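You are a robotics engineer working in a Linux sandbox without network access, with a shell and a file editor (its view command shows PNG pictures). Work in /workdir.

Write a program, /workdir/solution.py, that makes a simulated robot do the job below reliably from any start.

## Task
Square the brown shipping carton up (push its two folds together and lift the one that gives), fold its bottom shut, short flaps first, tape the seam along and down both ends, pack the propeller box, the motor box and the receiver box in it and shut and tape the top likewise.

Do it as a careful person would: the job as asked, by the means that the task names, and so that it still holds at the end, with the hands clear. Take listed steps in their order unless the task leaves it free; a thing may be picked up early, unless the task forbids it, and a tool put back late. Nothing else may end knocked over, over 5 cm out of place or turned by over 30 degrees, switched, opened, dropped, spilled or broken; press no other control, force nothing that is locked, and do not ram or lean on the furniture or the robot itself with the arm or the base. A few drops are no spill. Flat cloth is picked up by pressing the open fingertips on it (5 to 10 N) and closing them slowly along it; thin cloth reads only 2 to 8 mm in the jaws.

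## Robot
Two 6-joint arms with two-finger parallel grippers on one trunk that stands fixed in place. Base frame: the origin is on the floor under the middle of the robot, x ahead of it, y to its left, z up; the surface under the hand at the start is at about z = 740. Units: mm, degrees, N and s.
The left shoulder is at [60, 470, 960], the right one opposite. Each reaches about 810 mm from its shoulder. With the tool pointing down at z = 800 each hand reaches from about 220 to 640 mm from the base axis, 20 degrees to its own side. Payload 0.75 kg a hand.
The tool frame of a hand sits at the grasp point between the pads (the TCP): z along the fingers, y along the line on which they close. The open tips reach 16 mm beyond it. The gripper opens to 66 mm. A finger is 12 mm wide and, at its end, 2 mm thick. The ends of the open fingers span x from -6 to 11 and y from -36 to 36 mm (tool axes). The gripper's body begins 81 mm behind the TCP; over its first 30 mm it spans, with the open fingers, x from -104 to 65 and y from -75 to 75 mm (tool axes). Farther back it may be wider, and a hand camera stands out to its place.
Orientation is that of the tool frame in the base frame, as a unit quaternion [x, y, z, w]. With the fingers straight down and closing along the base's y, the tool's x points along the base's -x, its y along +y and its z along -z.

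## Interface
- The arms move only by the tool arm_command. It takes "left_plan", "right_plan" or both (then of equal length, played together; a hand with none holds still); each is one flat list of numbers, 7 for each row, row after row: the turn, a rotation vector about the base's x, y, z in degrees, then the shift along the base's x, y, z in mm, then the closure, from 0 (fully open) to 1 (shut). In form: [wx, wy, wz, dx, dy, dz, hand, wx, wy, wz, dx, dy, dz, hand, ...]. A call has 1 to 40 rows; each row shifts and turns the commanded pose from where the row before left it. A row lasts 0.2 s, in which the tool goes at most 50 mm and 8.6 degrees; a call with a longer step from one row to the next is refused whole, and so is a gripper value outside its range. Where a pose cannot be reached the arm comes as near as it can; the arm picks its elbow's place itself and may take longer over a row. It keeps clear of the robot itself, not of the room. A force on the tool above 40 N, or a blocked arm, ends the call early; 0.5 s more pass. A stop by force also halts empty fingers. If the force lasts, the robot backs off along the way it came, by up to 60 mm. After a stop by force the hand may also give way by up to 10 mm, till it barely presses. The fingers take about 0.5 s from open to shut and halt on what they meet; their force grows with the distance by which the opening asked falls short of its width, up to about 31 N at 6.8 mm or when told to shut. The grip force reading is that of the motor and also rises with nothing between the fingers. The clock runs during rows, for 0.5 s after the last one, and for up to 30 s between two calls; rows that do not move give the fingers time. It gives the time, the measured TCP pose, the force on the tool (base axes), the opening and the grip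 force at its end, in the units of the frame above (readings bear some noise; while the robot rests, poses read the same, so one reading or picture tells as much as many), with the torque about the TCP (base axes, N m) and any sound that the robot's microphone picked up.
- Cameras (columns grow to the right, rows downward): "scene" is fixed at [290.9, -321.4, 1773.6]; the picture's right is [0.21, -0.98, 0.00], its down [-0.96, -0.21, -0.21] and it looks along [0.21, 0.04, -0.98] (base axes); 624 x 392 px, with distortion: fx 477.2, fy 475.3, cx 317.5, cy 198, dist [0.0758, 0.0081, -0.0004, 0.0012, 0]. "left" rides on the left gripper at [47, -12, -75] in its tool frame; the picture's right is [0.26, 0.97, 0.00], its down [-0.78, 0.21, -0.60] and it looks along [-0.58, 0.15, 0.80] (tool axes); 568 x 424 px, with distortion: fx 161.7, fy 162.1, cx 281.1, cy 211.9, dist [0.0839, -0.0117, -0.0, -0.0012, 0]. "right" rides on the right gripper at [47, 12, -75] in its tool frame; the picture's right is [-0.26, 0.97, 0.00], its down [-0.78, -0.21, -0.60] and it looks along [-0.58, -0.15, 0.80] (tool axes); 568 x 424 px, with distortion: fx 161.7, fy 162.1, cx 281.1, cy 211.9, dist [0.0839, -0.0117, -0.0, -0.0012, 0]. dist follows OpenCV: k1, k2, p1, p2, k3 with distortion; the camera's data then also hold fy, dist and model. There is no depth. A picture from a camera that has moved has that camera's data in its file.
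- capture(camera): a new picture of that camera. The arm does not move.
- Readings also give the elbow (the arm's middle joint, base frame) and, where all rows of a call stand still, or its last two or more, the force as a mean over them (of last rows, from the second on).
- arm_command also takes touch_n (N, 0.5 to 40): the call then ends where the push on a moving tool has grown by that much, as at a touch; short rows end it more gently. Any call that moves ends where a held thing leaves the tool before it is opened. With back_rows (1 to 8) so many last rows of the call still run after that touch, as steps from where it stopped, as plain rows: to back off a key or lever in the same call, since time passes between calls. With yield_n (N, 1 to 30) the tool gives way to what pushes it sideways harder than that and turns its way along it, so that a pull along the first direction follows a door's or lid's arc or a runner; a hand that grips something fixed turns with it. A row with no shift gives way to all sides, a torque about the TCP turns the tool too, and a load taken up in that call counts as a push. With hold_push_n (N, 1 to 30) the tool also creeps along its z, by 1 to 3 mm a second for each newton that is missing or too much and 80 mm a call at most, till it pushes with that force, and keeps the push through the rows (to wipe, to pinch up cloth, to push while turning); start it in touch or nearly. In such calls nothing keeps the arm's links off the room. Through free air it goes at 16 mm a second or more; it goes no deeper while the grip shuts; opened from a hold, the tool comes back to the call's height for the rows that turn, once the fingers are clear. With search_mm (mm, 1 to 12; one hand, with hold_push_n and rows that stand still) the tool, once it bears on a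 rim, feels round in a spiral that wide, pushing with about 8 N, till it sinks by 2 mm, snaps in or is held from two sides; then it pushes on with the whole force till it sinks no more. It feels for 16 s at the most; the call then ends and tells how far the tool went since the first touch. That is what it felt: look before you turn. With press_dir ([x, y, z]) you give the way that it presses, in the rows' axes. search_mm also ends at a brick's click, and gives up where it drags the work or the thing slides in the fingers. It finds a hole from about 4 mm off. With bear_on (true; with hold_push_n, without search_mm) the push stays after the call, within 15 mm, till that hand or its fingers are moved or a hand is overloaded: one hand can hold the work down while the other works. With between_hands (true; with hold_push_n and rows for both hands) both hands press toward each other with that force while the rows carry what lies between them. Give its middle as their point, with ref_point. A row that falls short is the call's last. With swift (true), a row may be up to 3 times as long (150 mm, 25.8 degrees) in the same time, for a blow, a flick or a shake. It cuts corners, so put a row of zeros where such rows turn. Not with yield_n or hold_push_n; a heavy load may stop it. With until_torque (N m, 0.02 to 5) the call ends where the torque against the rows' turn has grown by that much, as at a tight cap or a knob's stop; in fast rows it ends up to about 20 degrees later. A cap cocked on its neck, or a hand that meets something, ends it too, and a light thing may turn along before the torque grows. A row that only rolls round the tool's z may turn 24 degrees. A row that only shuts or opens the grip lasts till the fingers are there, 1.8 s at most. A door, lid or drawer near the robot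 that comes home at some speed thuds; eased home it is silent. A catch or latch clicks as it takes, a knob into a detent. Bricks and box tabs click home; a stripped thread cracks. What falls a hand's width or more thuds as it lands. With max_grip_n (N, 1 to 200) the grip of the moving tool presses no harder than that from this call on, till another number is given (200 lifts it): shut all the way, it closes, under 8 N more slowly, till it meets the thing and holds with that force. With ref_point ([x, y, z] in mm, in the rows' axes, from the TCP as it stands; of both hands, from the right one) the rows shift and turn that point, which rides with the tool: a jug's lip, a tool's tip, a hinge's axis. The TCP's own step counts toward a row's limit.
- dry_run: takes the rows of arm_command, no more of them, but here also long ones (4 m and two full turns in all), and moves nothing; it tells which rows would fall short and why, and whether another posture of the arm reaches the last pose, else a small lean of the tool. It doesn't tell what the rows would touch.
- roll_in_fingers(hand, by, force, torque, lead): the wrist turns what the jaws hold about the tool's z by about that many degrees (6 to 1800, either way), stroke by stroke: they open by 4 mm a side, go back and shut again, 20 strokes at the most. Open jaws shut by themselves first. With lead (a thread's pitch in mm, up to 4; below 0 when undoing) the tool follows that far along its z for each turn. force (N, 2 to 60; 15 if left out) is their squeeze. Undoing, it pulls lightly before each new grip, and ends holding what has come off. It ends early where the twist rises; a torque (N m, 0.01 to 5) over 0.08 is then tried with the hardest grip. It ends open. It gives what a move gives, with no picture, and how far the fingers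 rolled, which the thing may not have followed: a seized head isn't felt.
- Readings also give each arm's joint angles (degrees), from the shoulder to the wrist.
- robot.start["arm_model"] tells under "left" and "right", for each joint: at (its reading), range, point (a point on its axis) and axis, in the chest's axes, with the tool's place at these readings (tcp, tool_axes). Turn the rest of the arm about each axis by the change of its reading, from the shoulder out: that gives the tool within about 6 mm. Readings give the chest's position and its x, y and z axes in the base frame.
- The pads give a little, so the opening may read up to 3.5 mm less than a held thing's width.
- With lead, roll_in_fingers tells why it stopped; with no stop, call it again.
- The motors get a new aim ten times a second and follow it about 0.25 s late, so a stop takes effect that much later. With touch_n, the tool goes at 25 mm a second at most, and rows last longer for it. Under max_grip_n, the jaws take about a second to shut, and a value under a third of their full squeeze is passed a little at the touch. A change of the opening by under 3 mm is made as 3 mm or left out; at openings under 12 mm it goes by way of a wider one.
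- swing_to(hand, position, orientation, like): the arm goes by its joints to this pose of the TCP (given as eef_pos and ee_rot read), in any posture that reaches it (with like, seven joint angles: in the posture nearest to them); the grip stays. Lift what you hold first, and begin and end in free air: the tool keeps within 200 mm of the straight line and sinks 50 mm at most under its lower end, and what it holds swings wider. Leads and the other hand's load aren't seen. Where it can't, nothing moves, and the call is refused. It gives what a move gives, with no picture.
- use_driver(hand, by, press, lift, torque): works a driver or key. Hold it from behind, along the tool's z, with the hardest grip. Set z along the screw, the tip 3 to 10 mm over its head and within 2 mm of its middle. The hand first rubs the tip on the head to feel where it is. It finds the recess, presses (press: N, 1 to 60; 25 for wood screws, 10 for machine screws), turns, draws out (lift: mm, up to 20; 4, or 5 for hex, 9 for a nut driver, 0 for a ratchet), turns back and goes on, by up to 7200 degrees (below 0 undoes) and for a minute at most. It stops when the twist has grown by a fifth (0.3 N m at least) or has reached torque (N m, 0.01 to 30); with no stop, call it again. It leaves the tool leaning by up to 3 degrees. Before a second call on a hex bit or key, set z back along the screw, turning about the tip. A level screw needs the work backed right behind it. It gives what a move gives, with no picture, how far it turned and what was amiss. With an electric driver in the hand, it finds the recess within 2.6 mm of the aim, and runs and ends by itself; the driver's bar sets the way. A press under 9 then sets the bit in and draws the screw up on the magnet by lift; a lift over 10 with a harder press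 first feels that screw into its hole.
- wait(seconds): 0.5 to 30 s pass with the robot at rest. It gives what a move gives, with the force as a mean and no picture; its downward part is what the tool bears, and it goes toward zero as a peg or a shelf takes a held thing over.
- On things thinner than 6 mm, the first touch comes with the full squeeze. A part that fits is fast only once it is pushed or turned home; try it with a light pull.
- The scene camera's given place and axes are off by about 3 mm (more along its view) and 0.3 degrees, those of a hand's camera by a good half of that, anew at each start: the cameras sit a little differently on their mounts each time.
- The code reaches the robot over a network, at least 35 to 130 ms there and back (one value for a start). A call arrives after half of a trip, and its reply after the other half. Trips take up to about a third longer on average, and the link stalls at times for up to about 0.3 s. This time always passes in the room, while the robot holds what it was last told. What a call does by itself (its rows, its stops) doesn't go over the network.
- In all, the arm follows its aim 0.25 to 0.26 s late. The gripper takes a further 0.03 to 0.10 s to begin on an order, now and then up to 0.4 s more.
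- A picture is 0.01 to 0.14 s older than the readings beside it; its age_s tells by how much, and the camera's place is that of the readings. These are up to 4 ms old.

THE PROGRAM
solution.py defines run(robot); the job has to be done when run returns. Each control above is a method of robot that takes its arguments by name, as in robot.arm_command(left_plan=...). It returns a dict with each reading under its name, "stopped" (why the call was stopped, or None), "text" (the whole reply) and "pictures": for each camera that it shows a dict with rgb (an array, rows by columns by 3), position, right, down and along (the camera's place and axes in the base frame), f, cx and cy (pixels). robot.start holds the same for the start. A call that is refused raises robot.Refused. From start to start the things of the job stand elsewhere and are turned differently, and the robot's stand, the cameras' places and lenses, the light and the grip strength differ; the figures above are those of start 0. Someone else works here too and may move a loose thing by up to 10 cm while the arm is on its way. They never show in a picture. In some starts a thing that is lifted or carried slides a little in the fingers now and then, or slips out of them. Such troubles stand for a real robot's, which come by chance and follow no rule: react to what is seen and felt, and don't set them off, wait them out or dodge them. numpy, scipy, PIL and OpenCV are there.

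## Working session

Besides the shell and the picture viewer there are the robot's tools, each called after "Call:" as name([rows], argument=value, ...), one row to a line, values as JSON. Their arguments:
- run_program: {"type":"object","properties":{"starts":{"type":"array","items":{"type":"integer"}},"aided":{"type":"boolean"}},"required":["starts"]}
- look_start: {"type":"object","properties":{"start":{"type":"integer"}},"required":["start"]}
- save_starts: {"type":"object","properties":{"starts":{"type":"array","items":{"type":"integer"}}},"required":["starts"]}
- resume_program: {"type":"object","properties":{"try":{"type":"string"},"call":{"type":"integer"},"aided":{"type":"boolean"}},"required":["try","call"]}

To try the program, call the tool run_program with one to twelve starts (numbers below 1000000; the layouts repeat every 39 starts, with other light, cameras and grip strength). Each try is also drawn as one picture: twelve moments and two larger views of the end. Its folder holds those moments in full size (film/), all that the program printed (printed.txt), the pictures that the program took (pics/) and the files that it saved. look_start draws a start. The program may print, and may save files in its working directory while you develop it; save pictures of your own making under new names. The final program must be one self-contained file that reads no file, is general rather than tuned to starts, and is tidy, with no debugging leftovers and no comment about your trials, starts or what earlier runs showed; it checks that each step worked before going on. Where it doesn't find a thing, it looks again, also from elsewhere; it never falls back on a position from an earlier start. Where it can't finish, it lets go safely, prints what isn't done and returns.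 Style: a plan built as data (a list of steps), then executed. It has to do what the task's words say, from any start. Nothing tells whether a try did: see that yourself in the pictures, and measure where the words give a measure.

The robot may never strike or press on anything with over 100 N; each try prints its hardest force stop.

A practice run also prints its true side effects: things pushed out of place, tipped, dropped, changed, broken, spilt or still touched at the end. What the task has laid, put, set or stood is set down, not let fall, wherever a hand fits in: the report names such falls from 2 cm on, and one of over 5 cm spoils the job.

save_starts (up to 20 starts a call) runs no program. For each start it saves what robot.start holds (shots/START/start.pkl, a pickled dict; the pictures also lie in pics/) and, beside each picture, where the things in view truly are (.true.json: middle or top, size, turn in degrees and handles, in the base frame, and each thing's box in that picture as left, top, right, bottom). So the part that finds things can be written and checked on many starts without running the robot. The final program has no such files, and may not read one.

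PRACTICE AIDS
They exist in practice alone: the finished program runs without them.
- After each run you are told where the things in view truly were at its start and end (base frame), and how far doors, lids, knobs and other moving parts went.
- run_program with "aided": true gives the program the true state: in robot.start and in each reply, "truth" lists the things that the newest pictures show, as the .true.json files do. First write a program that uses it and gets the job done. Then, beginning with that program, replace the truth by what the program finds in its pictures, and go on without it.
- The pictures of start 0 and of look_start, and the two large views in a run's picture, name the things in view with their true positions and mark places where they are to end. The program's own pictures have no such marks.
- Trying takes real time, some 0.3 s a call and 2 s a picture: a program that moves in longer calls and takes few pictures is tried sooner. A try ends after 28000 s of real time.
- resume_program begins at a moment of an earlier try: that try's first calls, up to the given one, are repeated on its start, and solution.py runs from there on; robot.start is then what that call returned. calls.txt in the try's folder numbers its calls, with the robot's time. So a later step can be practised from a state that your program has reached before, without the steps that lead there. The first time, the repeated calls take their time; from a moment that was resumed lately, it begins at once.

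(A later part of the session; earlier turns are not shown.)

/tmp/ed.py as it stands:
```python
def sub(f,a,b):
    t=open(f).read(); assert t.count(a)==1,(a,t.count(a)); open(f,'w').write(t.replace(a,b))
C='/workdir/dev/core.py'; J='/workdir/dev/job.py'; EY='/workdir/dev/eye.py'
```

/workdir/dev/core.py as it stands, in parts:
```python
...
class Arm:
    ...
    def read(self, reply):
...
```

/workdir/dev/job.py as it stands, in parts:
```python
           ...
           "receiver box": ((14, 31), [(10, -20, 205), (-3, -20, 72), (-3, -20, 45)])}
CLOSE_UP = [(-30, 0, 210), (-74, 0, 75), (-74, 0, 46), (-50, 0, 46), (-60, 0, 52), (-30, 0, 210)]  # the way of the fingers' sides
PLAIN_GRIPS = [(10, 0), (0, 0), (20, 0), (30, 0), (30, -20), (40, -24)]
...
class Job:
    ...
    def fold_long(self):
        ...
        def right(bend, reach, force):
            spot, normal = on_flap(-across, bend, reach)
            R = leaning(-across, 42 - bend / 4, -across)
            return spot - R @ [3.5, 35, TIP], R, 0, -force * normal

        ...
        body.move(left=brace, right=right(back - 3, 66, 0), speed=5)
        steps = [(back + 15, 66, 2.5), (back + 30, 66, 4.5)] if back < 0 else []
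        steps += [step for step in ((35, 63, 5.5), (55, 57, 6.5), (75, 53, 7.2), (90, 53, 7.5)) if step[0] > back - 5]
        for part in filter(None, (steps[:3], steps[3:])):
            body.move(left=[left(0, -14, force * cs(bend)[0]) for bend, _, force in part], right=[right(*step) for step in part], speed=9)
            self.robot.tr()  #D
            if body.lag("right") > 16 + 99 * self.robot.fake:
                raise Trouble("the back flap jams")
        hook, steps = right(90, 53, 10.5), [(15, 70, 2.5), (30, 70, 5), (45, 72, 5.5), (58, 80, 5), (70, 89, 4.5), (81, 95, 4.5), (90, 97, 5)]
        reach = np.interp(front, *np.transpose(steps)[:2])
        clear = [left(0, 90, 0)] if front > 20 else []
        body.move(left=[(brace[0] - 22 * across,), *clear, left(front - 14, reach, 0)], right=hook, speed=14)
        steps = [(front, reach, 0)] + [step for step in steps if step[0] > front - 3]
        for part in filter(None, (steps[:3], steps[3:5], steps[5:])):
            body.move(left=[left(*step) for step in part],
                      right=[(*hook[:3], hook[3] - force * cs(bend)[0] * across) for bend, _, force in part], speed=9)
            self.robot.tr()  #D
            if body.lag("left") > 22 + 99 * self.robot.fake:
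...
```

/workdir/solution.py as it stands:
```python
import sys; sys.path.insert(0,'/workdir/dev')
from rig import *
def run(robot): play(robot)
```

```bash
cd /workdir && awk '/#### 7 /{f=1} f{print} /#### 8/{exit}' runs/120_start239/log.txt | grep -v "glimpse" | sed 's/LBF=9[0-9] RBF=9[0-9]//' | cut -c1-175 | awk '/== fold_long/{g=1} g' | head -150
```

```text
== fold_long
[178 377s]  L p[370 51 926] e[3 2 -2] r[0 0 0] F[-7 6 0] w66
[179 383s]  R p[274 -269 957] e[3 0 0] r[0 -1 0] F[1 -1 4] w66
[181 385s]  L p[356 19 929] e[1 2 1] r[0 0 -1] F[-7 8 0] w66 R p[280 -246 958] e[0 0 1] r[0 0 0] F[-5 -4 -1] w66
[182 386s]  L p[356 11 928] e[3 0 1] r[0 0 0] F[-3 3 1] w66 R p[282 -236 970] e[0 1 4] r[1 0 0] F[1 -1 -4] w66
[183 388s]  L p[353 7 930] e[0 -4 2] r[0 0 0] F[0 6 1] w66 R p[304 -174 976] e[-2 0 1] r[0 0 -1] F[-5 -8 1] w66
    truth [403.0, -24.0, 876.0] 160.0 90 BBF=33  BW=92 LW=88 RW=88
[185 390s]  L p[354 12 926] e[1 0 -2] r[0 0 0] F[1 -1 2] w66 R p[311 -156 934] e[-1 0 -1] r[0 0 0] F[-3 -4 4] w66
    truth [401.0, -32.0, 876.0] 160.0 90 BBF=89  BTF=6 BW=92 LW=88 RW=88
[187 393s]  L p[359 25 1005] e[1 -1 -3] r[1 1 0] F[1 -1 -4] w66 R p[310 -156 932] e[-2 0 -2] r[0 0 -1] F[3 4 14] w66
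[188 395s]  L p[347 -17 1000] e[7 6 -4] r[1 0 1] F[-5 14 0] w66 R p[311 -155 933] e[-1 1 -2] r[0 0 -1] F[-5 -9 6] w66
    truth [401.0, -31.0, 876.0] 160.0 90 BBF=90 fBF=16  BTF=6 BW=92 LW=88 RW=88
[190 397s]  L p[338 -48 980] e[10 8 -8] r[1 0 1] F[-6 17 3] w66 R p[311 -157 932] e[-2 -1 -2] r[0 0 -1] F[-2 -3 11] w66
    truth [400.0, -34.0, 876.0] 160.0 90 BBF=90 fBF=49  BTF=7 BW=92 LW=88 RW=88
[192 399s]  L p[316 -85 946] e[-1 -1 -3] r[0 0 0] F[2 -2 10] w66 R p[310 -158 932] e[-2 -2 -2] r[0 0 -1] F[-2 -3 13] w66
    truth [400.0, -34.0, 876.0] 160.0 90 BBF=90 fBF=90  BTF=8 BW=92 LW=88 RW=88
[194 400s]  L p[321 -83 946] e[4 1 -2] r[0 0 0] F[4 -4 20] w66 R p[312 -153 937] e[0 3 3] r[1 0 0] F[0 1 -3] w66
[195 402s]  R p[298 -195 1015] e[-1 -1 1] r[0 0 0] F[0 1 -6] w66
[196 408s]  R p[-33 -625 1053] e[0 2 3] r[-1 1 -1] F[-2 -4 4] w66
   carton [ 374.6 -102.6 -200.    88.5   90.    90.    90.    90. ] 0.65
== take_gun
[198 412s]  R p[353 -666 850] e[0 2 -2] r[0 0 0] F[0 -1 4] w66
   gun 0 [ 431.8 -652.1   -2.2] 1.01 [[430.0, -654.0, 769.0], -4.0, 0]
[200 413s]  R p[359 -666 852] e[0 0 0] r[0 0 0] F[-5 4 2] w66
[201 416s]  R p[382 -669 762] e[3 -2 0] r[0 -1 0] F[-4 3 6] w66
[202 416s]  R p[381 -667 761] e[2 0 -1] r[0 0 0] F[4 -4 -9] w66
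[203 418s]  R p[379 -667 761] e[0 0 -1] r[0 0 0] F[5 -4 -2] w22
[204 423s]  R p[439 -670 964] e[-1 -1 2] r[0 0 0] F[2 -1 -11] w22
      ro [-442  479   74] slip [ 2 -0 -7 -1  4 -2] 0.45 true [-444  477   71] psi -80 cant 57
== tape
[206 432s]  R p[508 -280 1125] e[-1 -4 3] r[-1 0 -1] F[-11 -2 -9] w22
[207 434s]  R p[552 -154 1083] e[-2 0 1] r[0 0 -1] F[-13 -5 -9] w22
      ro [-159    4  -42] slip [ 1  0 -6 -1  6 -2] 0.51 true [-154   -3  -39] psi 89 cant 1
[209 435s]  R p[542 -149 1074] e[2 2 -8] r[-1 1 0] F[17 9 0] w22
[210 436s]  R p[540 -151 1079] e[-1 -1 -3] r[0 1 0] F[14 7 -2] w22
[211 437s]  R p[541 -152 1084] e[1 -1 1] r[0 0 0] F[9 4 -6] w22
[212 438s] rip R p[526 -144 1083] e[-3 3 0] r[0 -1 2] F[20 5 -1] w22
      ro [-139   -1  -42] slip [ 3  1 -8 -0  5 -3] 0.48 true [-134  -10  -41] psi 87 cant -1
[214 440s]  R p[515 -139 1100] e[-3 3 1] r[0 -1 3] F[20 5 0] w22
      ro [-137    1  -25] slip [ 4  1 -8  1  6 -3] 0.49 true [-135  -11  -26] psi 83 cant -1
[216 441s] rip R p[491 -129 1121] e[-3 3 4] r[0 -1 2] F[16 6 1] w22
      ro [-135   -2   -3] slip [ 4  2 -8  1  6 -3] 0.49 true [-134  -14   -4] psi 75 cant -1
[218 443s]  R p[461 -117 1132] e[-6 6 6] r[1 0 1] F[12 8 2] w22
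      ro [-120   -3   10] slip [ 4  2 -8  1  6 -2] 0.49 true [-119  -16    9] psi 70 cant -2
[220 445s]  R p[425 -109 1132] e[-4 2 4] r[1 0 0] F[10 9 0] w22
      ro [-116   -3   15] slip [ 0  1 -5 -0  6 -3] 0.45 true [-108  -11   15] psi 62 cant -2
[222 446s]  R p[407 -108 1126] e[-5 2 1] r[0 1 0] F[8 10 1] w22
      ro [-99   6   9] slip [ 0  1 -5 -0  6 -3] 0.46 true [-90  -1   9] psi 63 cant -0
[224 448s]  R p[397 -101 1124] e[-5 2 -1] r[-1 0 2] F[7 4 8] w22
      ro [-92   4   9] slip [ 0  1 -5 -0  6 -3] 0.46 true [-83  -2   9] psi 61 cant 1
[226 449s]  R p[400 -102 1130] e[1 -2 5] r[0 0 -1] F[0 -1 -8] w22
      ro [-90   3  14] slip [ 0  1 -5 -0  6 -3] 0.48 true [-79  -6  13] psi 63 cant -1
[228 453s]  L p[371 -31 947] e[3 2 -1] r[0 0 0] F[6 -6 22] w66
[229 454s]  R p[361 -83 1116] e[-6 3 2] r[0 0 1] F[5 7 5] w22
      ro [-73  -4  11] slip [ 0  1 -6 -0  6 -3] 0.46 true [-63  -8  10] psi 54 cant -0
[231 457s]  R p[305 -67 1099] e[-5 1 4] r[0 0 1] F[2 0 5] w22
      ro [-44   0  13] slip [ 1  1 -6 -0  6 -3] 0.49 true [-34  -5   9] psi 44 cant -0
[233 459s] snap R p[262 -51 1087] e[-7 1 2] r[-1 0 1] F[2 0 5] w22
      ro [-12   1  14] slip [ 1  1 -6 -0  6 -3] 0.47 true [-2 -2  9] psi 39 cant 1
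[235 461s]  R p[226 -36 1084] e[-5 1 3] r[-1 0 1] F[1 -7 1] w22
      ro [22 -1 14] slip [ 0  1 -6 -0  6 -3] 0.47 true [31 -6 10] psi 37 cant -0
[237 463s]  R p[192 -24 1079] e[-4 1 3] r[-1 0 1] F[2 -8 1] w22
      ro [55  1 14] slip [ 1  1 -6 -0  6 -3] 0.46 true [63 -5 10] psi 35 cant 1
[239 465s]  R p[157 -12 1073] e[-7 2 4] r[-1 0 1] F[2 -8 -1] w22
      ro [86 -1 14] slip [ 1  1 -6 -0  6 -3] 0.48 true [93 -4 10] psi 32 cant 1
[241 466s]  R p[142 -5 1069] e[-4 2 5] r[0 0 0] F[4 -8 -2] w22
      ro [100  -1  14] slip [ 1  1 -6 -0  6 -3] 0.46 true [108  -5   9] psi 31 cant -0
[243 467s]  R p[125 0 1067] e[-5 2 7] r[2 1 0] F[4 -9 -4] w22
      ro [116  -2  12] slip [ 1  1 -6 -0  6 -3] 0.48 true [123  -6   8] psi 31 cant -2
[245 469s]  R p[111 3 1058] e[2 -1 6] r[2 1 -1] F[2 -10 -4] w22
      ro [127   3   9] slip [ 1  1 -6 -0  5 -2] 0.47 true [133   0   5] psi 28 cant -1
[247 470s]  R p[99 12 1045] e[5 1 8] r[2 0 -1] F[4 -9 -3] w22
      ro [133  -2   5] slip [ 0  1 -6 -0  6 -3] 0.45 true [140  -4   1] psi 25 cant -1
[249 471s]  R p[104 8 1032] e[6 0 8] r[3 1 -2] F[-5 2 1] w22
      ro [129   3 -10] slip [-0  1 -5 -1  6 -2] 0.41 true [136  -1 -16] psi 26 cant -2
[251 473s] rip R p[106 8 1017] e[5 0 6] r[3 1 -2] F[-5 2 1] w22
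      ro [128  -0 -27] slip [-1 -1 -5 -1  7 -0] 0.42 true [135  -3 -33] psi 27 cant -2
[253 474s] rip R p[107 8 1003] e[8 1 7] r[3 1 -2] F[-6 3 0] w22
      ro [125  -0 -40] slip [-1 -1 -4 -1  7  1] 0.43 true [134  -3 -47] psi 27 cant -2
[255 476s]  R p[133 -1 1036] e[13 0 7] r[3 0 -3] F[-6 12 -8] w22
      ro [124   0 -37] slip [-1 -0 -5 -2  8  1] 0.39 true [132  -3 -41] psi 38 cant -3
[257 478s] snap R p[158 -10 1062] e[14 -1 7] r[2 0 -3] F[-6 13 -6] w22
      ro [125  -1 -32] slip [-0 -0 -5 -2  9  2] 0.41 true [133  -3 -36] psi 48 cant -2
[259 482s]  R p[94 -131 1181] e[5 -4 10] r[2 0 -1] F[-2 8 0] w22
[260 484s]  L p[393 -5 1002] e[0 2 -7] r[1 0 0] F[1 -1 -5] w66
== return_gun
[262 494s]  R p[434 -675 974] e[1 -4 12] r[-1 -1 0] F[0 0 0] w22
[263 496s]  R p[434 -671 961] e[1 0 -1] r[0 0 0] F[1 1 2] w22
[264 501s]  R p[374 -667 763] e[1 2 1] r[0 -1 1] F[-2 2 3] w22
[265 503s]  R p[371 -666 758] e[-2 3 -4] r[0 0 1] F[0 0 4] w53
[266 505s]  R p[352 -663 849] e[-1 4 -3] r[0 0 1] F[4 -2 -6] w53
   gun 0 [ 427.1 -649.1   -1. ] 1.02 [[426.0, -651.0, 769.0], -2.0, 0]
== sealed
[268 510s]  L p[241 439 1053] e[1 -1 3] r[0 -1 0] F[5 -1 3] w66
[269 514s]  R p[-35 -624 1052] e[-2 3 2] r[0 1 0] F[0 -1 -5] w53
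   carton [ 375.3 -109.9 -199.9   91.5   56.1   30.8   52.2   92.8] 0.96
shut and tape the bottom: it did not work
== slide seam
== fold_long
[271 519s]  L p[368 48 926] e[-1 5 -2] r[0 0 0] F[-7 6 1] w66
[272 526s]  R p[303 -191 988] e[-1 3 -6] r[-1 0 1] F[-5 -5 -1] w66
[274 527s]  L p[356 12 926] e[-2 1 -1] r[0 0 0] F[-6 8 1] w66 R p[309 -178 976] e[-1 -2 0] r[0 0 0] F[-5 -6 -1] w66
[275 528s]  L p[357 11 927] e[0 0 -1] r[0 0 0] F[-8 8 0] w66
[276 529s]  L p[357 5 926] e[2 -1 -1] r[0 0 0] F[-6 7 0] w66 R p[313 -170 970] e[-1 -2 0] r[0 0 0] F[-5 -7 -2] w66
[277 531s]  L p[358 4 923] e[3 -1 -5] r[1 0 0] F[-6 5 1] w66 R p[312 -163 933] e[-3 0 -2] r[0 0 0] F[-4 -5 8] w66
    truth [405.0, -34.0, 876.0] 161.0 90 BBF=90 fBF=54  BW=92 LW=88 RW=88
[279 534s]  L p[338 -47 1002] e[0 -3 -2] r[0 0 0] F[-8 9 -2] w66 R p[312 -163 933] e[-3 0 -2] r[0 0 0] F[2 3 17] w66
[280 536s]  L p[328 -78 968] e[3 0 -9] r[1 0 0] F[-7 11 0] w66 R p[313 -162 933] e[-2 1 -2] r[0 0 0] F[-2 0 13] w66
    truth [406.0, -33.0, 876.0] 161.0 90 BBF=90 fBF=74  fTF=2 BW=92 LW=88 RW=88
[282 538s]  L p[320 -92 946] e[0 0 -3] r[0 0 0] F[-2 5 13] w65 R p[313 -163 932] e[-2 0 -2] r[0 0 0] F[0 0 18] w66
    truth [405.0, -34.0, 876.0] 161.0 90 BBF=90 fBF=90  BW=92 LW=88 RW=88
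[284 540s]  L p[319 -94 946] e[-1 -2 -3] r[0 0 0] F[3 -4 22] w66 R p[314 -163 935] e[-1 0 0] r[0 0 0] F[2 2 -6] w66
[285 541s]  R p[300 -202 1014] e[-1 -1 -1] r[0 0 0] F[1 1 -6] w66
[286 548s]  R p[-33 -623 1052] e[0 4 2] r[0 0 0] F[-3 -5 3] w66
   carton [ 375.2 -112.6 -200.    90.3   90.    90.    90.    90. ] 0.91
== take_gun
[288 552s]  R p[354 -663 849] e[-1 2 -3] r[0 0 0] F[0 -2 4] w66
   gun 0 [ 427.6 -648.6   -0.6] 1.01 [[426.0, -651.0, 769.0], -2.0, 0]
[290 552s]  R p[356 -665 851] e[1 0 -1] r[0 0 0] F[1 1 -6] w66
[291 555s]  R p[375 -666 762] e[0 -1 0] r[0 0 0] F[-4 2 5] w66
[292 556s]  R p[376 -666 762] e[1 -1 0] r[0 0 0] F[-4 3 2] w22
[293 562s]  R p[437 -663 962] e[1 3 0] r[0 0 0] F[2 -2 -11] w22
      ro [-428  461   95] slip [ 2 -1 -2  1 13 -1] 0.47 true [-418  469   89] psi -88 cant 55
== tape
[295 570s]  R p[505 -288 1122] e[-2 2 0] r[0 1 -1] F[-10 -1 -8] w22
[296 572s]  R p[550 -168 1083] e[-2 0 2] r[0 0 0] F[-13 -5 -8] w22
      ro [-157    0  -41] slip [ 2 -1 -2  0 13 -1] 0.51 true [-149    0  -39] psi 89 cant -1
[298 573s]  R p[541 -163 1074] e[3 1 -8] r[0 1 0] F[16 7 -1] w22
[299 574s]  R p[539 -163 1080] e[1 1 -1] r[0 0 0] F[15 6 -4] w22
[300 576s] rip R p[525 -159 1081] e[-3 1 0] r[-1 -2 2] F[18 4 -2] w22
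      ro [-143    0  -44] slip [ 2 -1 -2  1 13 -2] 0.47 true [-134    0  -43] psi 85 cant -1
[302 577s] rip R p[513 -152 1099] e[-3 3 -1] r[-1 -3 2] F[19 4 -4] w22
      ro [-142   -4  -27] slip [ 2 -1 -2  1 12 -3] 0.49 true [-135   -3  -26] psi 81 cant -1
[304 579s] rip R p[488 -147 1119] e[-1 0 1] r[-1 -2 2] F[18 3 -2] w22
      ro [-141    2   -5] slip [ 2 -0 -3  1 12 -3] 0.49 true [-133   -0   -5] psi 75 cant -1
[306 580s] rip R p[454 -128 1133] e[-9 8 5] r[1 1 1] F[10 7 0] w22
      ro [-113   -6   10] slip [ 2 -1 -3  0 12 -1] 0.46 true [-107  -10   10] psi 71 cant -2
[308 583s]  R p[419 -122 1130] e[-5 3 1] r[1 0 0] F[10 8 -2] w22
      ro [-108    1   15] slip [ 2 -1 -3  1 13 -1] 0.43 true [-102   -3   15] psi 62 cant -2
[310 584s] rip R p[406 -119 1123] e[-7 1 0] r[0 0 1] F[8 7 3] w22
      ro [-102    4   10] slip [ 2 -1 -3  0 13 -1] 0.43 true [-94   1   9] psi 60 cant -1
[312 585s]  R p[391 -113 1121] e[-10 1 -1] r[-1 -1 2] F[7 4 6] w22
      ro [-93   1  10] slip [ 1 -1 -2  0 12 -2] 0.43 true [-83   1   9] psi 58 cant -0
[314 586s] rip R p[395 -117 1124] e[-2 -4 1] r[0 0 0] F[0 1 -9] w22
      ro [-90   6  10] slip [ 1 -1 -2  0 12 -2] 0.42 true [-78   3  10] psi 61 cant -1
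[316 590s]  L p[374 -39 947] e[3 1 -2] r[0 0 1] F[7 -7 22] w66
[317 592s]  R p[357 -96 1112] e[-8 2 0] r[-1 -1 2] F[5 6 6] w22
      ro [-76  -3  11] slip [ 1 -1 -2 -0 12 -2] 0.46 true [-64  -4  10] psi 52 cant -0
[319 594s] rip,rip R p[302 -78 1095] e[-8 1 2] r[-1 -1 2] F[2 3 5] w22
      ro [-47  -1  14] slip [-0 -0 -1  0 12 -3] 0.41 true [-32  -3   9] psi 43 cant -0
```

```bash
cd /workdir && grep -n "missed the motor" -B22 -A14 runs/120_start233/log.txt | cut -c1-170; ls runs/120_start239/pics | wc -l
```

```text
16-   blank [ 496.4 -282.6 -111.5] [491.0, -285.0, 742.0] -112.0
17-   gun 0 [ 476.  -734.3    5.7] 0.94 [[467.0, -739.0, 769.0], 6.0, 0]
18-      cand [477.6 -41.6  78.5] 0.87 0.68 1.0
19-   box propeller box [477.6 -41.6  78.5] [[473.0, -43.0, 757.0], 79.0]
20-      cand [355.7  70.3  93.1] 0.78 0.88 0.99
21-   box motor box [355.7  70.3  93.1] [[351.0, 70.0, 760.0], -85.0]
22-      cand [580.  -26.2 117.8] 0.85 0.94 0.98
23-   box receiver box [580.  -26.2 117.8] [[576.0, -28.0, 755.0], -62.0]
24-#### 2 make room
25-== make_room
26-== roomy
27-#### 3 set the boxes aside
28-== clear_table
29-[25 43s]  L p[352 70 840] e[-4 -1 -2] r[0 1 0] F[-5 6 2] w66
30-      cand [352.8  68.9  95.4] 1.0 0.8 0.93
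31-      cand [352.8  68.9  95.4] 1.0 0.8 0.93
32-   box motor box [352.8  68.9  95.4] [[347.0, 52.0, 760.0], -85.0]
33-[27 45s]  L p[352 70 801] e[-1 1 -1] r[1 0 0] F[1 -2 2] w66
34-[28 46s]  L p[351 70 799] e[-2 1 -3] r[0 0 0] F[3 -5 -4] w66
35-[29 47s]  L p[352 69 800] e[0 0 -2] r[0 0 0] F[-2 3 -4] w66
36-[30 48s]  L p[353 69 772] e[0 1 0] r[0 0 0] F[1 0 3] w66
37-[31 49s]  L p[352 68 772] e[0 -1 0] r[0 0 0] F[-2 1 3] w0
38:set the boxes aside: the fingers missed the motor box
39-[32 50s]  L p[352 68 771] e[0 0 -1] r[0 0 0] F[-3 5 3] w22
40-[33 53s]  L p[351 72 843] e[-1 0 -4] r[0 0 -1] F[0 0 -7] w22
41-[34 57s]  L p[239 440 1054] e[-1 0 4] r[0 -1 0] F[4 -2 2] w22
42-== table_clear
43-      cand [477.5 -41.6  78.6] 0.81 0.68 1.0
44-      cand [477.5 -41.6  78.6] 0.82 0.68 1.0
45-   box propeller box [477.5 -41.6  78.6] [[473.0, -43.0, 757.0], 79.0]
46-      cand [340.9 -15.7  91.8] 0.59 0.2 0.6
47-      cand [340.9 -15.7  91.8] 0.59 0.2 0.6
48-   box motor box [340.9 -15.7  91.8] [[335.0, -15.0, 760.0], -85.0]
49-      cand [580.1 -26.2 117.8] 0.87 0.94 0.98
50-      cand [580.1 -26.2 117.9] 0.87 0.94 0.98
51-   box receiver box [580.1 -26.2 117.8] [[576.0, -28.0, 755.0], -62.0]
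52-== clear_table
388
```

```bash
cd /workdir && cat > /tmp/e2.py <<'EOF'
exec(open('/tmp/ed.py').read())
sub(J, '(-74, 0, 46), (-50, 0, 46), (-60, 0, 52)', '(-74, 0, 46), (-48, 0, 46), (-58, 0, 52)')
EOF
python3 /tmp/e2.py && cat dev/build.py && python3 dev/build.py && python3 dev/unused.py; grep -n "fake\|#D\|truth\|print(" solution.py; wc -l solution.py; cp solution.py dev/solution_121.py; cp dev/job.py dev/job_121.py
```

```text
"""merge core, eye and job into a self-contained solution"""
import sys
HEAD=open('/workdir/dev/head.txt').read()
out=HEAD
for n in ('core','eye','job'):
    lines=[l for l in open(f'/workdir/dev/{n}.py').read().split('\n') if not l.endswith('#D')]
    t='\n'.join(lines).replace(' + 99 * self.robot.fake','').strip('\n')
    out+=t+('\n\n\n' if n!='job' else '\n')
assert 'fake' not in out and 'truth' not in out and '#D' not in out
compile(out,'solution.py','exec')
open(sys.argv[1] if sys.argv[1:] else '/workdir/solution.py','w').write(out)
print(len(out.split('\n')),'lines')
2153 lines
once: ['run', '__getitem__']
attr unused set()
long [(1854, 142)]
['    """What counts as a box\'s surface: its hue, or print and glare that are brighter than the table\'s grey."""', '            print(f"{stage.title}: it did not work")', '            print(f"{stage.title}: {trouble}")', '            print("Not done:", "; ".join(left.title for left in PLAN[index:]))', '        print("Done:", stage.title)']
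2137:            print(f"{stage.title}: it did not work")
2139:            print(f"{stage.title}: {trouble}")
2150:            print("Not done:", "; ".join(left.title for left in PLAN[index:]))
2152:        print("Done:", stage.title)
2152 solution.py
```

```bash
cd /workdir && cat > /tmp/e3.py <<'EOF'
exec(open('/tmp/ed.py').read())
sub(J, '''        hook, steps = right(90, 53, 10.5), [(15, 70, 2.5), (30, 70, 5), (45, 72, 5.5), (58, 80, 5), (70, 89, 4.5), (81, 95, 4.5), (90, 97, 5)]
''', '''        hook = right(90, 53, 10.5)
        steps = [(15, 70, 2.5), (30, 70, 5), (45, 72, 5.5), (58, 80, 5), (70, 89, 4.5), (81, 95, 4.5), (90, 97, 5)]
''')
EOF
python3 /tmp/e3.py && python3 dev/build.py && python3 dev/unused.py | head -3; cp solution.py dev/solution_121.py; cp dev/job.py dev/job_121.py; python3 -c "import solution"
```

```text
2154 lines
once: ['run', '__getitem__']
attr unused set()
long []
```

Call:
run_program(starts=[243,244,245,246,247,248,249,250,251,252,253,254])

```text
start 243: the program ran to its end; ended at 978 s after 557 calls; force stops 0; side effects: none; picture: runs/121_start243/film.png
truly, at the start (base frame, mm): brown shipping carton middle [385.0, -105.0, 742.0], turned -90.0 degrees; propeller box middle [475.0, 112.0, 757.0], turned -89.0 degrees; brown shipping carton inside top [340.0, -105.0, 828.0], turned -90.0 degrees; motor box middle [356.0, 182.0, 760.0], turned 141.0 degrees; receiver box middle [572.0, 143.0, 755.0], turned 165.0 degrees; brown shipping carton left bottom flap middle [295.0, -70.0, 749.0], turned to 0.0 degrees (shut 90.0, open 0.0); brown shipping carton front bottom flap middle [291.0, -105.0, 742.0], turned to 0.0 degrees (shut 90.0, open 0.0); brown shipping carton left wall middle [385.0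, -70.0, 749.0], turned to 2.0 degrees (shut 90.0, open 0.0); brown shipping carton back bottom flap middle [291.0, -275.0, 752.0], turned to 0.0 degrees (shut 90.0, open 0.0); brown shipping carton back wall middle [385.0, -275.0, 752.0], turned to 178.0 degrees (shut 90.0, open 0.0); brown shipping carton left top flap middle [475.0, -70.0, 749.0], turned to 0.0 degrees (shut 90.0, open 0.0); brown shipping carton front top flap middle [479.0, -105.0, 742.0], turned to 0.0 degrees (shut 90.0, open 0.0); brown shipping carton back top flap middle [479.0, -275.0, 752.0], turned to 0.0 degrees (shut 90.0, open 0.0)
truly, at the end (base frame, mm): brown shipping carton middle [391.0, -21.0, 792.0], turned -19.0 degrees; red tape gun middle [412.0, -546.0, 769.0], turned 11.0 degrees; brown shipping carton back wall middle [340.0, -187.0, 792.0], turned to 92.3 degrees (shut 90.0, open 0.0); brown shipping carton back top flap middle [355.0, -146.0, 843.0], turned to 90.1 degrees (shut 90.0, open 0.0); brown shipping carton right top flap middle [440.0, -131.0, 837.0], turned to 92.9 degrees (shut 90.0, open 0.0); brown shipping carton left top flap middle [292.0, -76.0, 836.0], turned to 94.2 degrees (shut 90.0, open 0.0); brown shipping carton back bottom flap middle [355.0, -146.0, 742.0], turned to 90.0 degrees (shut 90.0, open 0.0)
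truly, parts that move: brown shipping carton left bottom flap turns from 90 (shut) to 0 (open) degrees: 0 at the start, -1.4 to 158.6 on the way, 89.8 at the end; brown shipping carton front bottom flap turns from 90 (shut) to 0 (open) degrees: 0 at the start, -7.7 to 90.4 on the way, 90 at the end; brown shipping carton left wall turns from 90 (shut) to 0 (open) degrees: 2 at the start, 2 to 134.3 on the way, 87.7 at the end; brown shipping carton back bottom flap turns from 90 (shut) to 0 (open) degrees: 0 at the start, -64.9 to 90.4 on the way, 90 at the end; brown shipping carton back wall turns from 90 (shut) to 0 (open) degrees: 178 at the start, 45.7 to 178 on the way, 92.3 at the end; brown shipping carton left top flap turns from 90 (shut) to 0 (open) degrees: 0 at the start, -1.1 to 160.8 on the way, 94.2 at the end; brown shipping carton front top flap turns from 90 (shut) to 0 (open) degrees: 0 at the start, -64.3 to 90.4 on the way, 90.4 at the end; brown shipping carton back top flap turns from 90 (shut) to 0 (open) degrees: 0 at the start, -65 to 90.4 on the way, 90.1 at the end
Done: calibrate the arms
Done: find the things
Done: make room
Done: set the boxes aside
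Done: open the flat carton
Done: square the carton up
Done: fold the bottom's short flaps
shut and tape the bottom: it did not work
Done: shut and tape the bottom
Done: turn the carton over
Done: spread the top's long flaps
Done: pack the propeller box
Done: pack the motor box
Done: push the two boxes together
Done: pack the receiver box
Done: fold the top's short flaps
Done: shut and tape the top
Done: put the tape gun back and clear the hands

start 244: the program ran to its end; ended at 816 s after 444 calls; force stops 0; side effects: none; picture: runs/121_start244/film.png
truly, at the start (base frame, mm): brown shipping carton middle [385.0, -105.0, 742.0], turned -90.0 degrees; propeller box middle [390.0, 145.0, 757.0], turned -94.0 degrees; brown shipping carton inside top [340.0, -105.0, 828.0], turned -90.0 degrees; motor box middle [300.0, 200.0, 760.0], turned 53.0 degrees; receiver box middle [486.0, 185.0, 755.0], turned -112.0 degrees; brown shipping carton left bottom flap middle [295.0, -70.0, 749.0], turned to 0.0 degrees (shut 90.0, open 0.0); brown shipping carton front bottom flap middle [291.0, -105.0, 742.0], turned to 0.0 degrees (shut 90.0, open 0.0); brown shipping carton left wall middle [385.0, -70.0, 749.0], turned to 2.0 degrees (shut 90.0, open 0.0); brown shipping carton back bottom flap middle [291.0, -275.0, 752.0], turned to 0.0 degrees (shut 90.0, open 0.0); brown shipping carton back wall middle [385.0, -275.0, 752.0], turned to 178.0 degrees (shut 90.0, open 0.0); brown shipping carton left top flap middle [475.0, -70.0, 749.0], turned to 0.0 degrees (shut 90.0, open 0.0); brown shipping carton front top flap middle [479.0, -105.0, 742.0], turned to 0.0 degrees (shut 90.0, open 0.0); brown shipping carton back top flap middle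 [479.0, -275.0, 752.0], turned to 0.0 degrees (shut 90.0, open 0.0)
truly, at the end (base frame, mm): brown shipping carton middle [389.0, -29.0, 792.0], turned -20.0 degrees; red tape gun middle [404.0, -545.0, 769.0], turned 12.0 degrees; brown shipping carton back wall middle [337.0, -194.0, 792.0], turned to 92.2 degrees (shut 90.0, open 0.0); brown shipping carton back top flap middle [352.0, -153.0, 843.0], turned to 90.1 degrees (shut 90.0, open 0.0); brown shipping carton right top flap middle [437.0, -139.0, 837.0], turned to 92.9 degrees (shut 90.0, open 0.0); brown shipping carton left top flap middle [289.0, -83.0, 835.0], turned to 95.4 degrees (shut 90.0, open 0.0)
truly, parts that move: brown shipping carton left bottom flap turns from 90 (shut) to 0 (open) degrees: 0 at the start, -1.2 to 158.6 on the way, 89.8 at the end; brown shipping carton front bottom flap turns from 90 (shut) to 0 (open) degrees: 0 at the start, -6.7 to 90.4 on the way, 90 at the end; brown shipping carton left wall turns from 90 (shut) to 0 (open) degrees: 2 at the start, 2 to 135 on the way, 87.8 at the end; brown shipping carton back bottom flap turns from 90 (shut) to 0 (open) degrees: 0 at the start, -61.9 to 90.4 on the way, 90 at the end; brown shipping carton back wall turns from 90 (shut) to 0 (open) degrees: 178 at the start, 45 to 178 on the way, 92.2 at the end; brown shipping carton left top flap turns from 90 (shut) to 0 (open) degrees: 0 at the start, -1.1 to 162.7 on the way, 95.4 at the end; brown shipping carton front top flap turns from 90 (shut) to 0 (open) degrees: 0 at the start, -62.9 to 90.4 on the way, 90.4 at the end; brown shipping carton back top flap turns from 90 (shut) to 0 (open) degrees: 0 at the start, -64.3 to 90.4 on the way, 90.1 at the end
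Done: calibrate the arms
Done: find the things
Done: make room
Done: set the boxes aside
Done: open the flat carton
Done: square the carton up
Done: fold the bottom's short flaps
Done: shut and tape the bottom
Done: turn the carton over
Done: spread the top's long flaps
Done: pack the propeller box
Done: pack the motor box
Done: push the two boxes together
Done: pack the receiver box
Done: fold the top's short flaps
Done: shut and tape the top
Done: put the tape gun back and clear the hands

start 245: the program ran to its end; ended at 823 s after 469 calls; force stops 0; side effects: none; picture: runs/121_start245/film.png
truly, at the start (base frame, mm): brown shipping carton middle [385.0, -155.0, 742.0], turned -90.0 degrees; propeller box middle [352.0, 101.0, 757.0], turned -176.0 degrees; brown shipping carton inside top [340.0, -155.0, 828.0], turned -90.0 degrees; motor box middle [560.0, 49.0, 760.0], turned -13.0 degrees; receiver box middle [532.0, 158.0, 755.0], turned -23.0 degrees; brown shipping carton back top flap middle [479.0, -325.0, 752.0], turned to 0.0 degrees (shut 90.0, open 0.0); brown shipping carton back wall middle [385.0, -325.0, 752.0], turned to 178.0 degrees (shut 90.0, open 0.0); brown shipping carton back bottom flap middle [291.0, -325.0, 752.0], turned to 0.0 degrees (shut 90.0, open 0.0); brown shipping carton front top flap middle [479.0, -155.0, 742.0], turned to 0.0 degrees (shut 90.0, open 0.0); brown shipping carton left top flap middle [475.0, -120.0, 749.0], turned to 0.0 degrees (shut 90.0, open 0.0); brown shipping carton left wall middle [385.0, -120.0, 749.0], turned to 2.0 degrees (shut 90.0, open 0.0); brown shipping carton left bottom flap middle [295.0, -120.0, 749.0], turned to 0.0 degrees (shut 90.0, open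 0.0); red tape gun middle [404.0, -596.0, 769.0], turned 10.0 degrees; leaflet middle [764.0, -240.0, 873.0], turned -90.0 degrees; brown shipping carton front bottom flap middle [291.0, -155.0, 742.0], turned to 0.0 degrees (shut 90.0, open 0.0)
truly, at the end (base frame, mm): brown shipping carton middle [393.0, -21.0, 792.0], turned -20.0 degrees; red tape gun middle [401.0, -594.0, 769.0], turned 11.0 degrees; brown shipping carton back wall middle [339.0, -186.0, 792.0], turned to 92.2 degrees (shut 90.0, open 0.0); brown shipping carton back top flap middle [354.0, -145.0, 843.0], turned to 90.2 degrees (shut 90.0, open 0.0); brown shipping carton right top flap middle [440.0, -132.0, 837.0], turned to 93.0 degrees (shut 90.0, open 0.0); brown shipping carton left top flap middle [293.0, -75.0, 836.0], turned to 94.8 degrees (shut 90.0, open 0.0)
truly, parts that move: brown shipping carton back top flap turns from 90 (shut) to 0 (open) degrees: 0 at the start, -62.2 to 90.4 on the way, 90.2 at the end; brown shipping carton back wall turns from 90 (shut) to 0 (open) degrees: 178 at the start, 45 to 178 on the way, 92.2 at the end; brown shipping carton back bottom flap turns from 90 (shut) to 0 (open) degrees: 0 at the start, -62.5 to 90.4 on the way, 90 at the end; brown shipping carton front top flap turns from 90 (shut) to 0 (open) degrees: 0 at the start, -61.1 to 90.4 on the way, 90.4 at the end; brown shipping carton left top flap turns from 90 (shut) to 0 (open) degrees: 0 at the start, -1.3 to 161.7 on the way, 94.8 at the end; brown shipping carton left wall turns from 90 (shut) to 0 (open) degrees: 2 at the start, 2 to 135 on the way, 87.8 at the end; brown shipping carton left bottom flap turns from 90 (shut) to 0 (open) degrees: 0 at the start, -1.4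 to 155.6 on the way, 89.8 at the end; brown shipping carton front bottom flap turns from 90 (shut) to 0 (open) degrees: 0 at the start, -7.5 to 90.3 on the way, 90 at the end
Done: calibrate the arms
Done: find the things
Done: make room
Done: set the boxes aside
Done: open the flat carton
Done: square the carton up
Done: fold the bottom's short flaps
Done: shut and tape the bottom
Done: turn the carton over
Done: spread the top's long flaps
Done: pack the propeller box
Done: pack the motor box
Done: push the two boxes together
Done: pack the receiver box
Done: fold the top's short flaps
Done: shut and tape the top
Done: put the tape gun back and clear the hands

start 246: the program ran to its end; ended at 859 s after 475 calls; force stops 0; side effects: none; picture: runs/121_start246/film.png
truly, at the start (base frame, mm): brown shipping carton middle [294.0, -168.0, 742.0], turned -80.0 degrees; propeller box middle [337.0, 178.0, 757.0], turned -175.0 degrees; brown shipping carton inside top [250.0, -176.0, 828.0], turned -80.0 degrees; motor box middle [315.0, 19.0, 760.0], turned -15.0 degrees; receiver box middle [489.0, 25.0, 755.0], turned 166.0 degrees; brown shipping carton back top flap middle [417.0, -318.0, 752.0], turned to 0.0 degrees (shut 90.0, open 0.0); brown shipping carton back wall middle [324.0, -335.0, 752.0], turned to 178.0 degrees (shut 90.0, open 0.0); brown shipping carton left wall middle [287.0, -133.0, 749.0], turned to 2.0 degrees (shut 90.0, open 0.0); brown shipping carton left top flap middle [376.0, -117.0, 749.0], turned to 0.0 degrees (shut 90.0, open 0.0); brown shipping carton left bottom flap middle [199.0, -150.0, 749.0], turned to 0.0 degrees (shut 90.0, open 0.0); brown shipping carton front top flap middle [386.0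, -151.0, 742.0], turned to 0.0 degrees (shut 90.0, open 0.0); brown shipping carton back bottom flap middle [232.0, -352.0, 752.0], turned to 0.0 degrees (shut 90.0, open 0.0); leaflet middle [687.0, -273.0, 873.0], turned -94.0 degrees; brown shipping carton front bottom flap middle [201.0, -185.0, 742.0], turned to 0.0 degrees (shut 90.0, open 0.0); red tape gun middle [448.0, -584.0, 769.0], turned -2.0 degrees
truly, at the end (base frame, mm): brown shipping carton middle [390.0, -20.0, 792.0], turned -19.0 degrees; red tape gun middle [451.0, -582.0, 769.0], turned 0.0 degrees; brown shipping carton back wall middle [340.0, -186.0, 792.0], turned to 92.2 degrees (shut 90.0, open 0.0)
truly, parts that move: brown shipping carton back top flap turns from 90 (shut) to 0 (open) degrees: 0 at the start, -61 to 90.5 on the way, 90.2 at the end; brown shipping carton back wall turns from 90 (shut) to 0 (open) degrees: 178 at the start, 45 to 178 on the way, 92.2 at the end; brown shipping carton left wall turns from 90 (shut) to 0 (open) degrees: 2 at the start, 2 to 135 on the way, 87.8 at the end; brown shipping carton left top flap turns from 90 (shut) to 0 (open) degrees: 0 at the start, -1.3 to 158.7 on the way, 93.1 at the end; brown shipping carton left bottom flap turns from 90 (shut) to 0 (open) degrees: 0 at the start, -1.3 to 158.1 on the way, 89.8 at the end; brown shipping carton front top flap turns from 90 (shut) to 0 (open) degrees: 0 at the start, -62.2 to 90.4 on the way, 90.3 at the end; brown shipping carton back bottom flap turns from 90 (shut) to 0 (open) degrees: 0 at the start, -62 to 90.3 on the way, 90 at the end; brown shipping carton front bottom flap turns from 90 (shut) to 0 (open) degrees: 0 at the start, -8 to 90.4 on the way, 90 at the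 end
Done: calibrate the arms
Done: find the things
Done: make room
Done: set the boxes aside
Done: open the flat carton
Done: square the carton up
Done: fold the bottom's short flaps
Done: shut and tape the bottom
Done: turn the carton over
Done: spread the top's long flaps
Done: pack the propeller box
Done: pack the motor box
Done: push the two boxes together
Done: pack the receiver box
Done: fold the top's short flaps
Done: shut and tape the top
Done: put the tape gun back and clear the hands

start 247: the program ran to its end; ended at 858 s after 489 calls; force stops 0; side effects: none; picture: runs/121_start247/film.png
truly, at the start (base frame, mm): brown shipping carton middle [435.0, -155.0, 742.0], turned -90.0 degrees; propeller box middle [380.0, 19.0, 757.0], turned 176.0 degrees; brown shipping carton inside top [390.0, -155.0, 828.0], turned -90.0 degrees; motor box middle [617.0, 86.0, 760.0], turned -80.0 degrees; receiver box middle [528.0, 121.0, 755.0], turned 110.0 degrees; brown shipping carton front bottom flap middle [341.0, -155.0, 742.0], turned to 0.0 degrees (shut 90.0, open 0.0); brown shipping carton left bottom flap middle [345.0, -120.0, 749.0], turned to 0.0 degrees (shut 90.0, open 0.0); brown shipping carton back bottom flap middle [341.0, -325.0, 752.0], turned to 0.0 degrees (shut 90.0, open 0.0); brown shipping carton left wall middle [435.0, -120.0, 749.0], turned to 2.0 degrees (shut 90.0, open 0.0); brown shipping carton back wall middle [435.0, -325.0, 752.0], turned to 178.0 degrees (shut 90.0, open 0.0); brown shipping carton left top flap middle [525.0, -120.0, 749.0], turned to 0.0 degrees (shut 90.0, open 0.0); brown shipping carton front top flap middle [529.0, -155.0, 742.0], turned to 0.0 degrees (shut 90.0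, open 0.0); brown shipping carton back top flap middle [529.0, -325.0, 752.0], turned to 0.0 degrees (shut 90.0, open 0.0)
truly, at the end (base frame, mm): brown shipping carton middle [385.0, -24.0, 792.0], turned -19.0 degrees; brown shipping carton back wall middle [334.0, -190.0, 792.0], turned to 92.3 degrees (shut 90.0, open 0.0); brown shipping carton back top flap middle [348.0, -150.0, 843.0], turned to 90.1 degrees (shut 90.0, open 0.0); red tape gun middle [456.0, -596.0, 769.0], turned 12.0 degrees; brown shipping carton left top flap middle [285.0, -80.0, 836.0], turned to 94.2 degrees (shut 90.0, open 0.0); brown shipping carton right top flap middle [433.0, -134.0, 837.0], turned to 93.0 degrees (shut 90.0, open 0.0)
truly, parts that move: brown shipping carton front bottom flap turns from 90 (shut) to 0 (open) degrees: 0 at the start, -6.5 to 90.3 on the way, 90 at the end; brown shipping carton left bottom flap turns from 90 (shut) to 0 (open) degrees: 0 at the start, -1.3 to 155.9 on the way, 89.8 at the end; brown shipping carton back bottom flap turns from 90 (shut) to 0 (open) degrees: 0 at the start, -62.8 to 90.4 on the way, 90 at the end; brown shipping carton left wall turns from 90 (shut) to 0 (open) degrees: 2 at the start, 2 to 135 on the way, 87.7 at the end; brown shipping carton back wall turns from 90 (shut) to 0 (open) degrees: 178 at the start, 45 to 178 on the way, 92.3 at the end; brown shipping carton left top flap turns from 90 (shut) to 0 (open) degrees: 0 at the start, -1.3 to 160.9 on the way, 94.2 at the end; brown shipping carton front top flap turns from 90 (shut) to 0 (open) degrees: 0 at the start, -62.9 to 90.4 on the way, 90.4 at the end; brown shipping carton back top flap turns from 90 (shut) to 0 (open) degrees: 0 at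 the start, -62.6 to 90.4 on the way, 90.1 at the end
Done: calibrate the arms
Done: find the things
Done: make room
Done: set the boxes aside
Done: open the flat carton
Done: square the carton up
Done: fold the bottom's short flaps
Done: shut and tape the bottom
Done: turn the carton over
Done: spread the top's long flaps
Done: pack the propeller box
Done: pack the motor box
Done: push the two boxes together
Done: pack the receiver box
Done: fold the top's short flaps
Done: shut and tape the top
Done: put the tape gun back and clear the hands

start 248: the program ran to its end; ended at 852 s after 453 calls; force stops 0; side effects: none; picture: runs/121_start248/film.png
truly, at the start (base frame, mm): brown shipping carton middle [409.0, -213.0, 742.0], turned -105.0 degrees; propeller box middle [340.0, 45.0, 757.0], turned -94.0 degrees; brown shipping carton inside top [366.0, -201.0, 828.0], turned -105.0 degrees; motor box middle [250.0, 88.0, 760.0], turned 174.0 degrees; receiver box middle [457.0, 116.0, 755.0], turned 125.0 degrees; brown shipping carton back wall middle [363.0, -376.0, 752.0], turned to 178.0 degrees (shut 90.0, open 0.0); brown shipping carton back bottom flap middle [273.0, -352.0, 752.0], turned to 0.0 degrees (shut 90.0, open 0.0); brown shipping carton back top flap middle [454.0, -401.0, 752.0], turned to 0.0 degrees (shut 90.0, open 0.0); brown shipping carton left wall middle [418.0, -179.0, 749.0], turned to 2.0 degrees (shut 90.0, open 0.0); brown shipping carton front bottom flap middle [318.0, -188.0, 742.0], turned to 0.0 degrees (shut 90.0, open 0.0); brown shipping carton left bottom flap middle [331.0, -155.0, 749.0], turned to 0.0 degrees (shut 90.0, open 0.0); brown shipping carton front top flap middle [499.0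, -238.0, 742.0], turned to 0.0 degrees (shut 90.0, open 0.0); brown shipping carton left top flap middle [505.0, -203.0, 749.0], turned to 0.0 degrees (shut 90.0, open 0.0); leaflet middle [714.0, -290.0, 873.0], turned -90.0 degrees; red tape gun middle [354.0, -646.0, 769.0], turned 10.0 degrees
truly, at the end (base frame, mm): brown shipping carton middle [398.0, -21.0, 792.0], turned -20.0 degrees; red tape gun middle [358.0, -648.0, 769.0], turned 11.0 degrees; brown shipping carton back wall middle [345.0, -187.0, 792.0], turned to 92.3 degrees (shut 90.0, open 0.0)
truly, parts that move: brown shipping carton back wall turns from 90 (shut) to 0 (open) degrees: 178 at the start, 45.4 to 178 on the way, 92.3 at the end; brown shipping carton back bottom flap turns from 90 (shut) to 0 (open) degrees: 0 at the start, -62.5 to 90.4 on the way, 90 at the end; brown shipping carton back top flap turns from 90 (shut) to 0 (open) degrees: 0 at the start, -62.9 to 90.4 on the way, 90.2 at the end; brown shipping carton left wall turns from 90 (shut) to 0 (open) degrees: 2 at the start, 2 to 134.6 on the way, 87.7 at the end; brown shipping carton front bottom flap turns from 90 (shut) to 0 (open) degrees: 0 at the start, -7.1 to 90.4 on the way, 90 at the end; brown shipping carton left bottom flap turns from 90 (shut) to 0 (open) degrees: 0 at the start, -1.4 to 158.6 on the way, 89.8 at the end; brown shipping carton front top flap turns from 90 (shut) to 0 (open) degrees: 0 at the start, -63.5 to 90.4 on the way, 90.4 at the end; brown shipping carton left top flap turns from 90 (shut) to 0 (open) degrees: 0 at the start, -1.3 to 161.1 on the way, 94.5 at the end
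Done: calibrate the arms
Done: find the things
Done: make room
Done: set the boxes aside
Done: open the flat carton
Done: square the carton up
Done: fold the bottom's short flaps
Done: shut and tape the bottom
Done: turn the carton over
Done: spread the top's long flaps
Done: pack the propeller box
Done: pack the motor box
Done: push the two boxes together
Done: pack the receiver box
Done: fold the top's short flaps
Done: shut and tape the top
Done: put the tape gun back and clear the hands

start 249: the program ran to its end; ended at 1008 s after 573 calls; force stops 0; side effects: none; picture: runs/121_start249/film.png
truly, at the start (base frame, mm): propeller box middle [469.0, 169.0, 757.0], turned -21.0 degrees; brown shipping carton inside top [467.0, -213.0, 828.0], turned -111.0 degrees; motor box middle [322.0, -17.0, 760.0], turned 43.0 degrees; receiver box middle [492.0, 5.0, 755.0], turned -28.0 degrees; brown shipping carton back bottom flap middle [359.0, -353.0, 752.0], turned to 0.0 degrees (shut 90.0, open 0.0); brown shipping carton back wall middle [447.0, -387.0, 752.0], turned to 178.0 degrees (shut 90.0, open 0.0); brown shipping carton front bottom flap middle [421.0, -195.0, 742.0], turned to 0.0 degrees (shut 90.0, open 0.0); brown shipping carton left bottom flap middle [438.0, -163.0, 749.0], turned to 0.0 degrees (shut 90.0, open 0.0); brown shipping carton left wall middle [521.0, -196.0, 749.0], turned to 2.0 degrees (shut 90.0, open 0.0); brown shipping carton back top flap middle [534.0, -421.0, 752.0], turned to 0.0 degrees (shut 90.0, open 0.0); brown shipping carton front top flap middle [596.0, -263.0, 742.0], turned to 0.0 degrees (shut 90.0, open 0.0); brown shipping carton left top flap middle [605.0, -229.0, 749.0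], turned to 0.0 degrees (shut 90.0, open 0.0); leaflet middle [787.0, -231.0, 873.0], turned -97.0 degrees; red tape gun middle [501.0, -615.0, 769.0], turned -14.0 degrees
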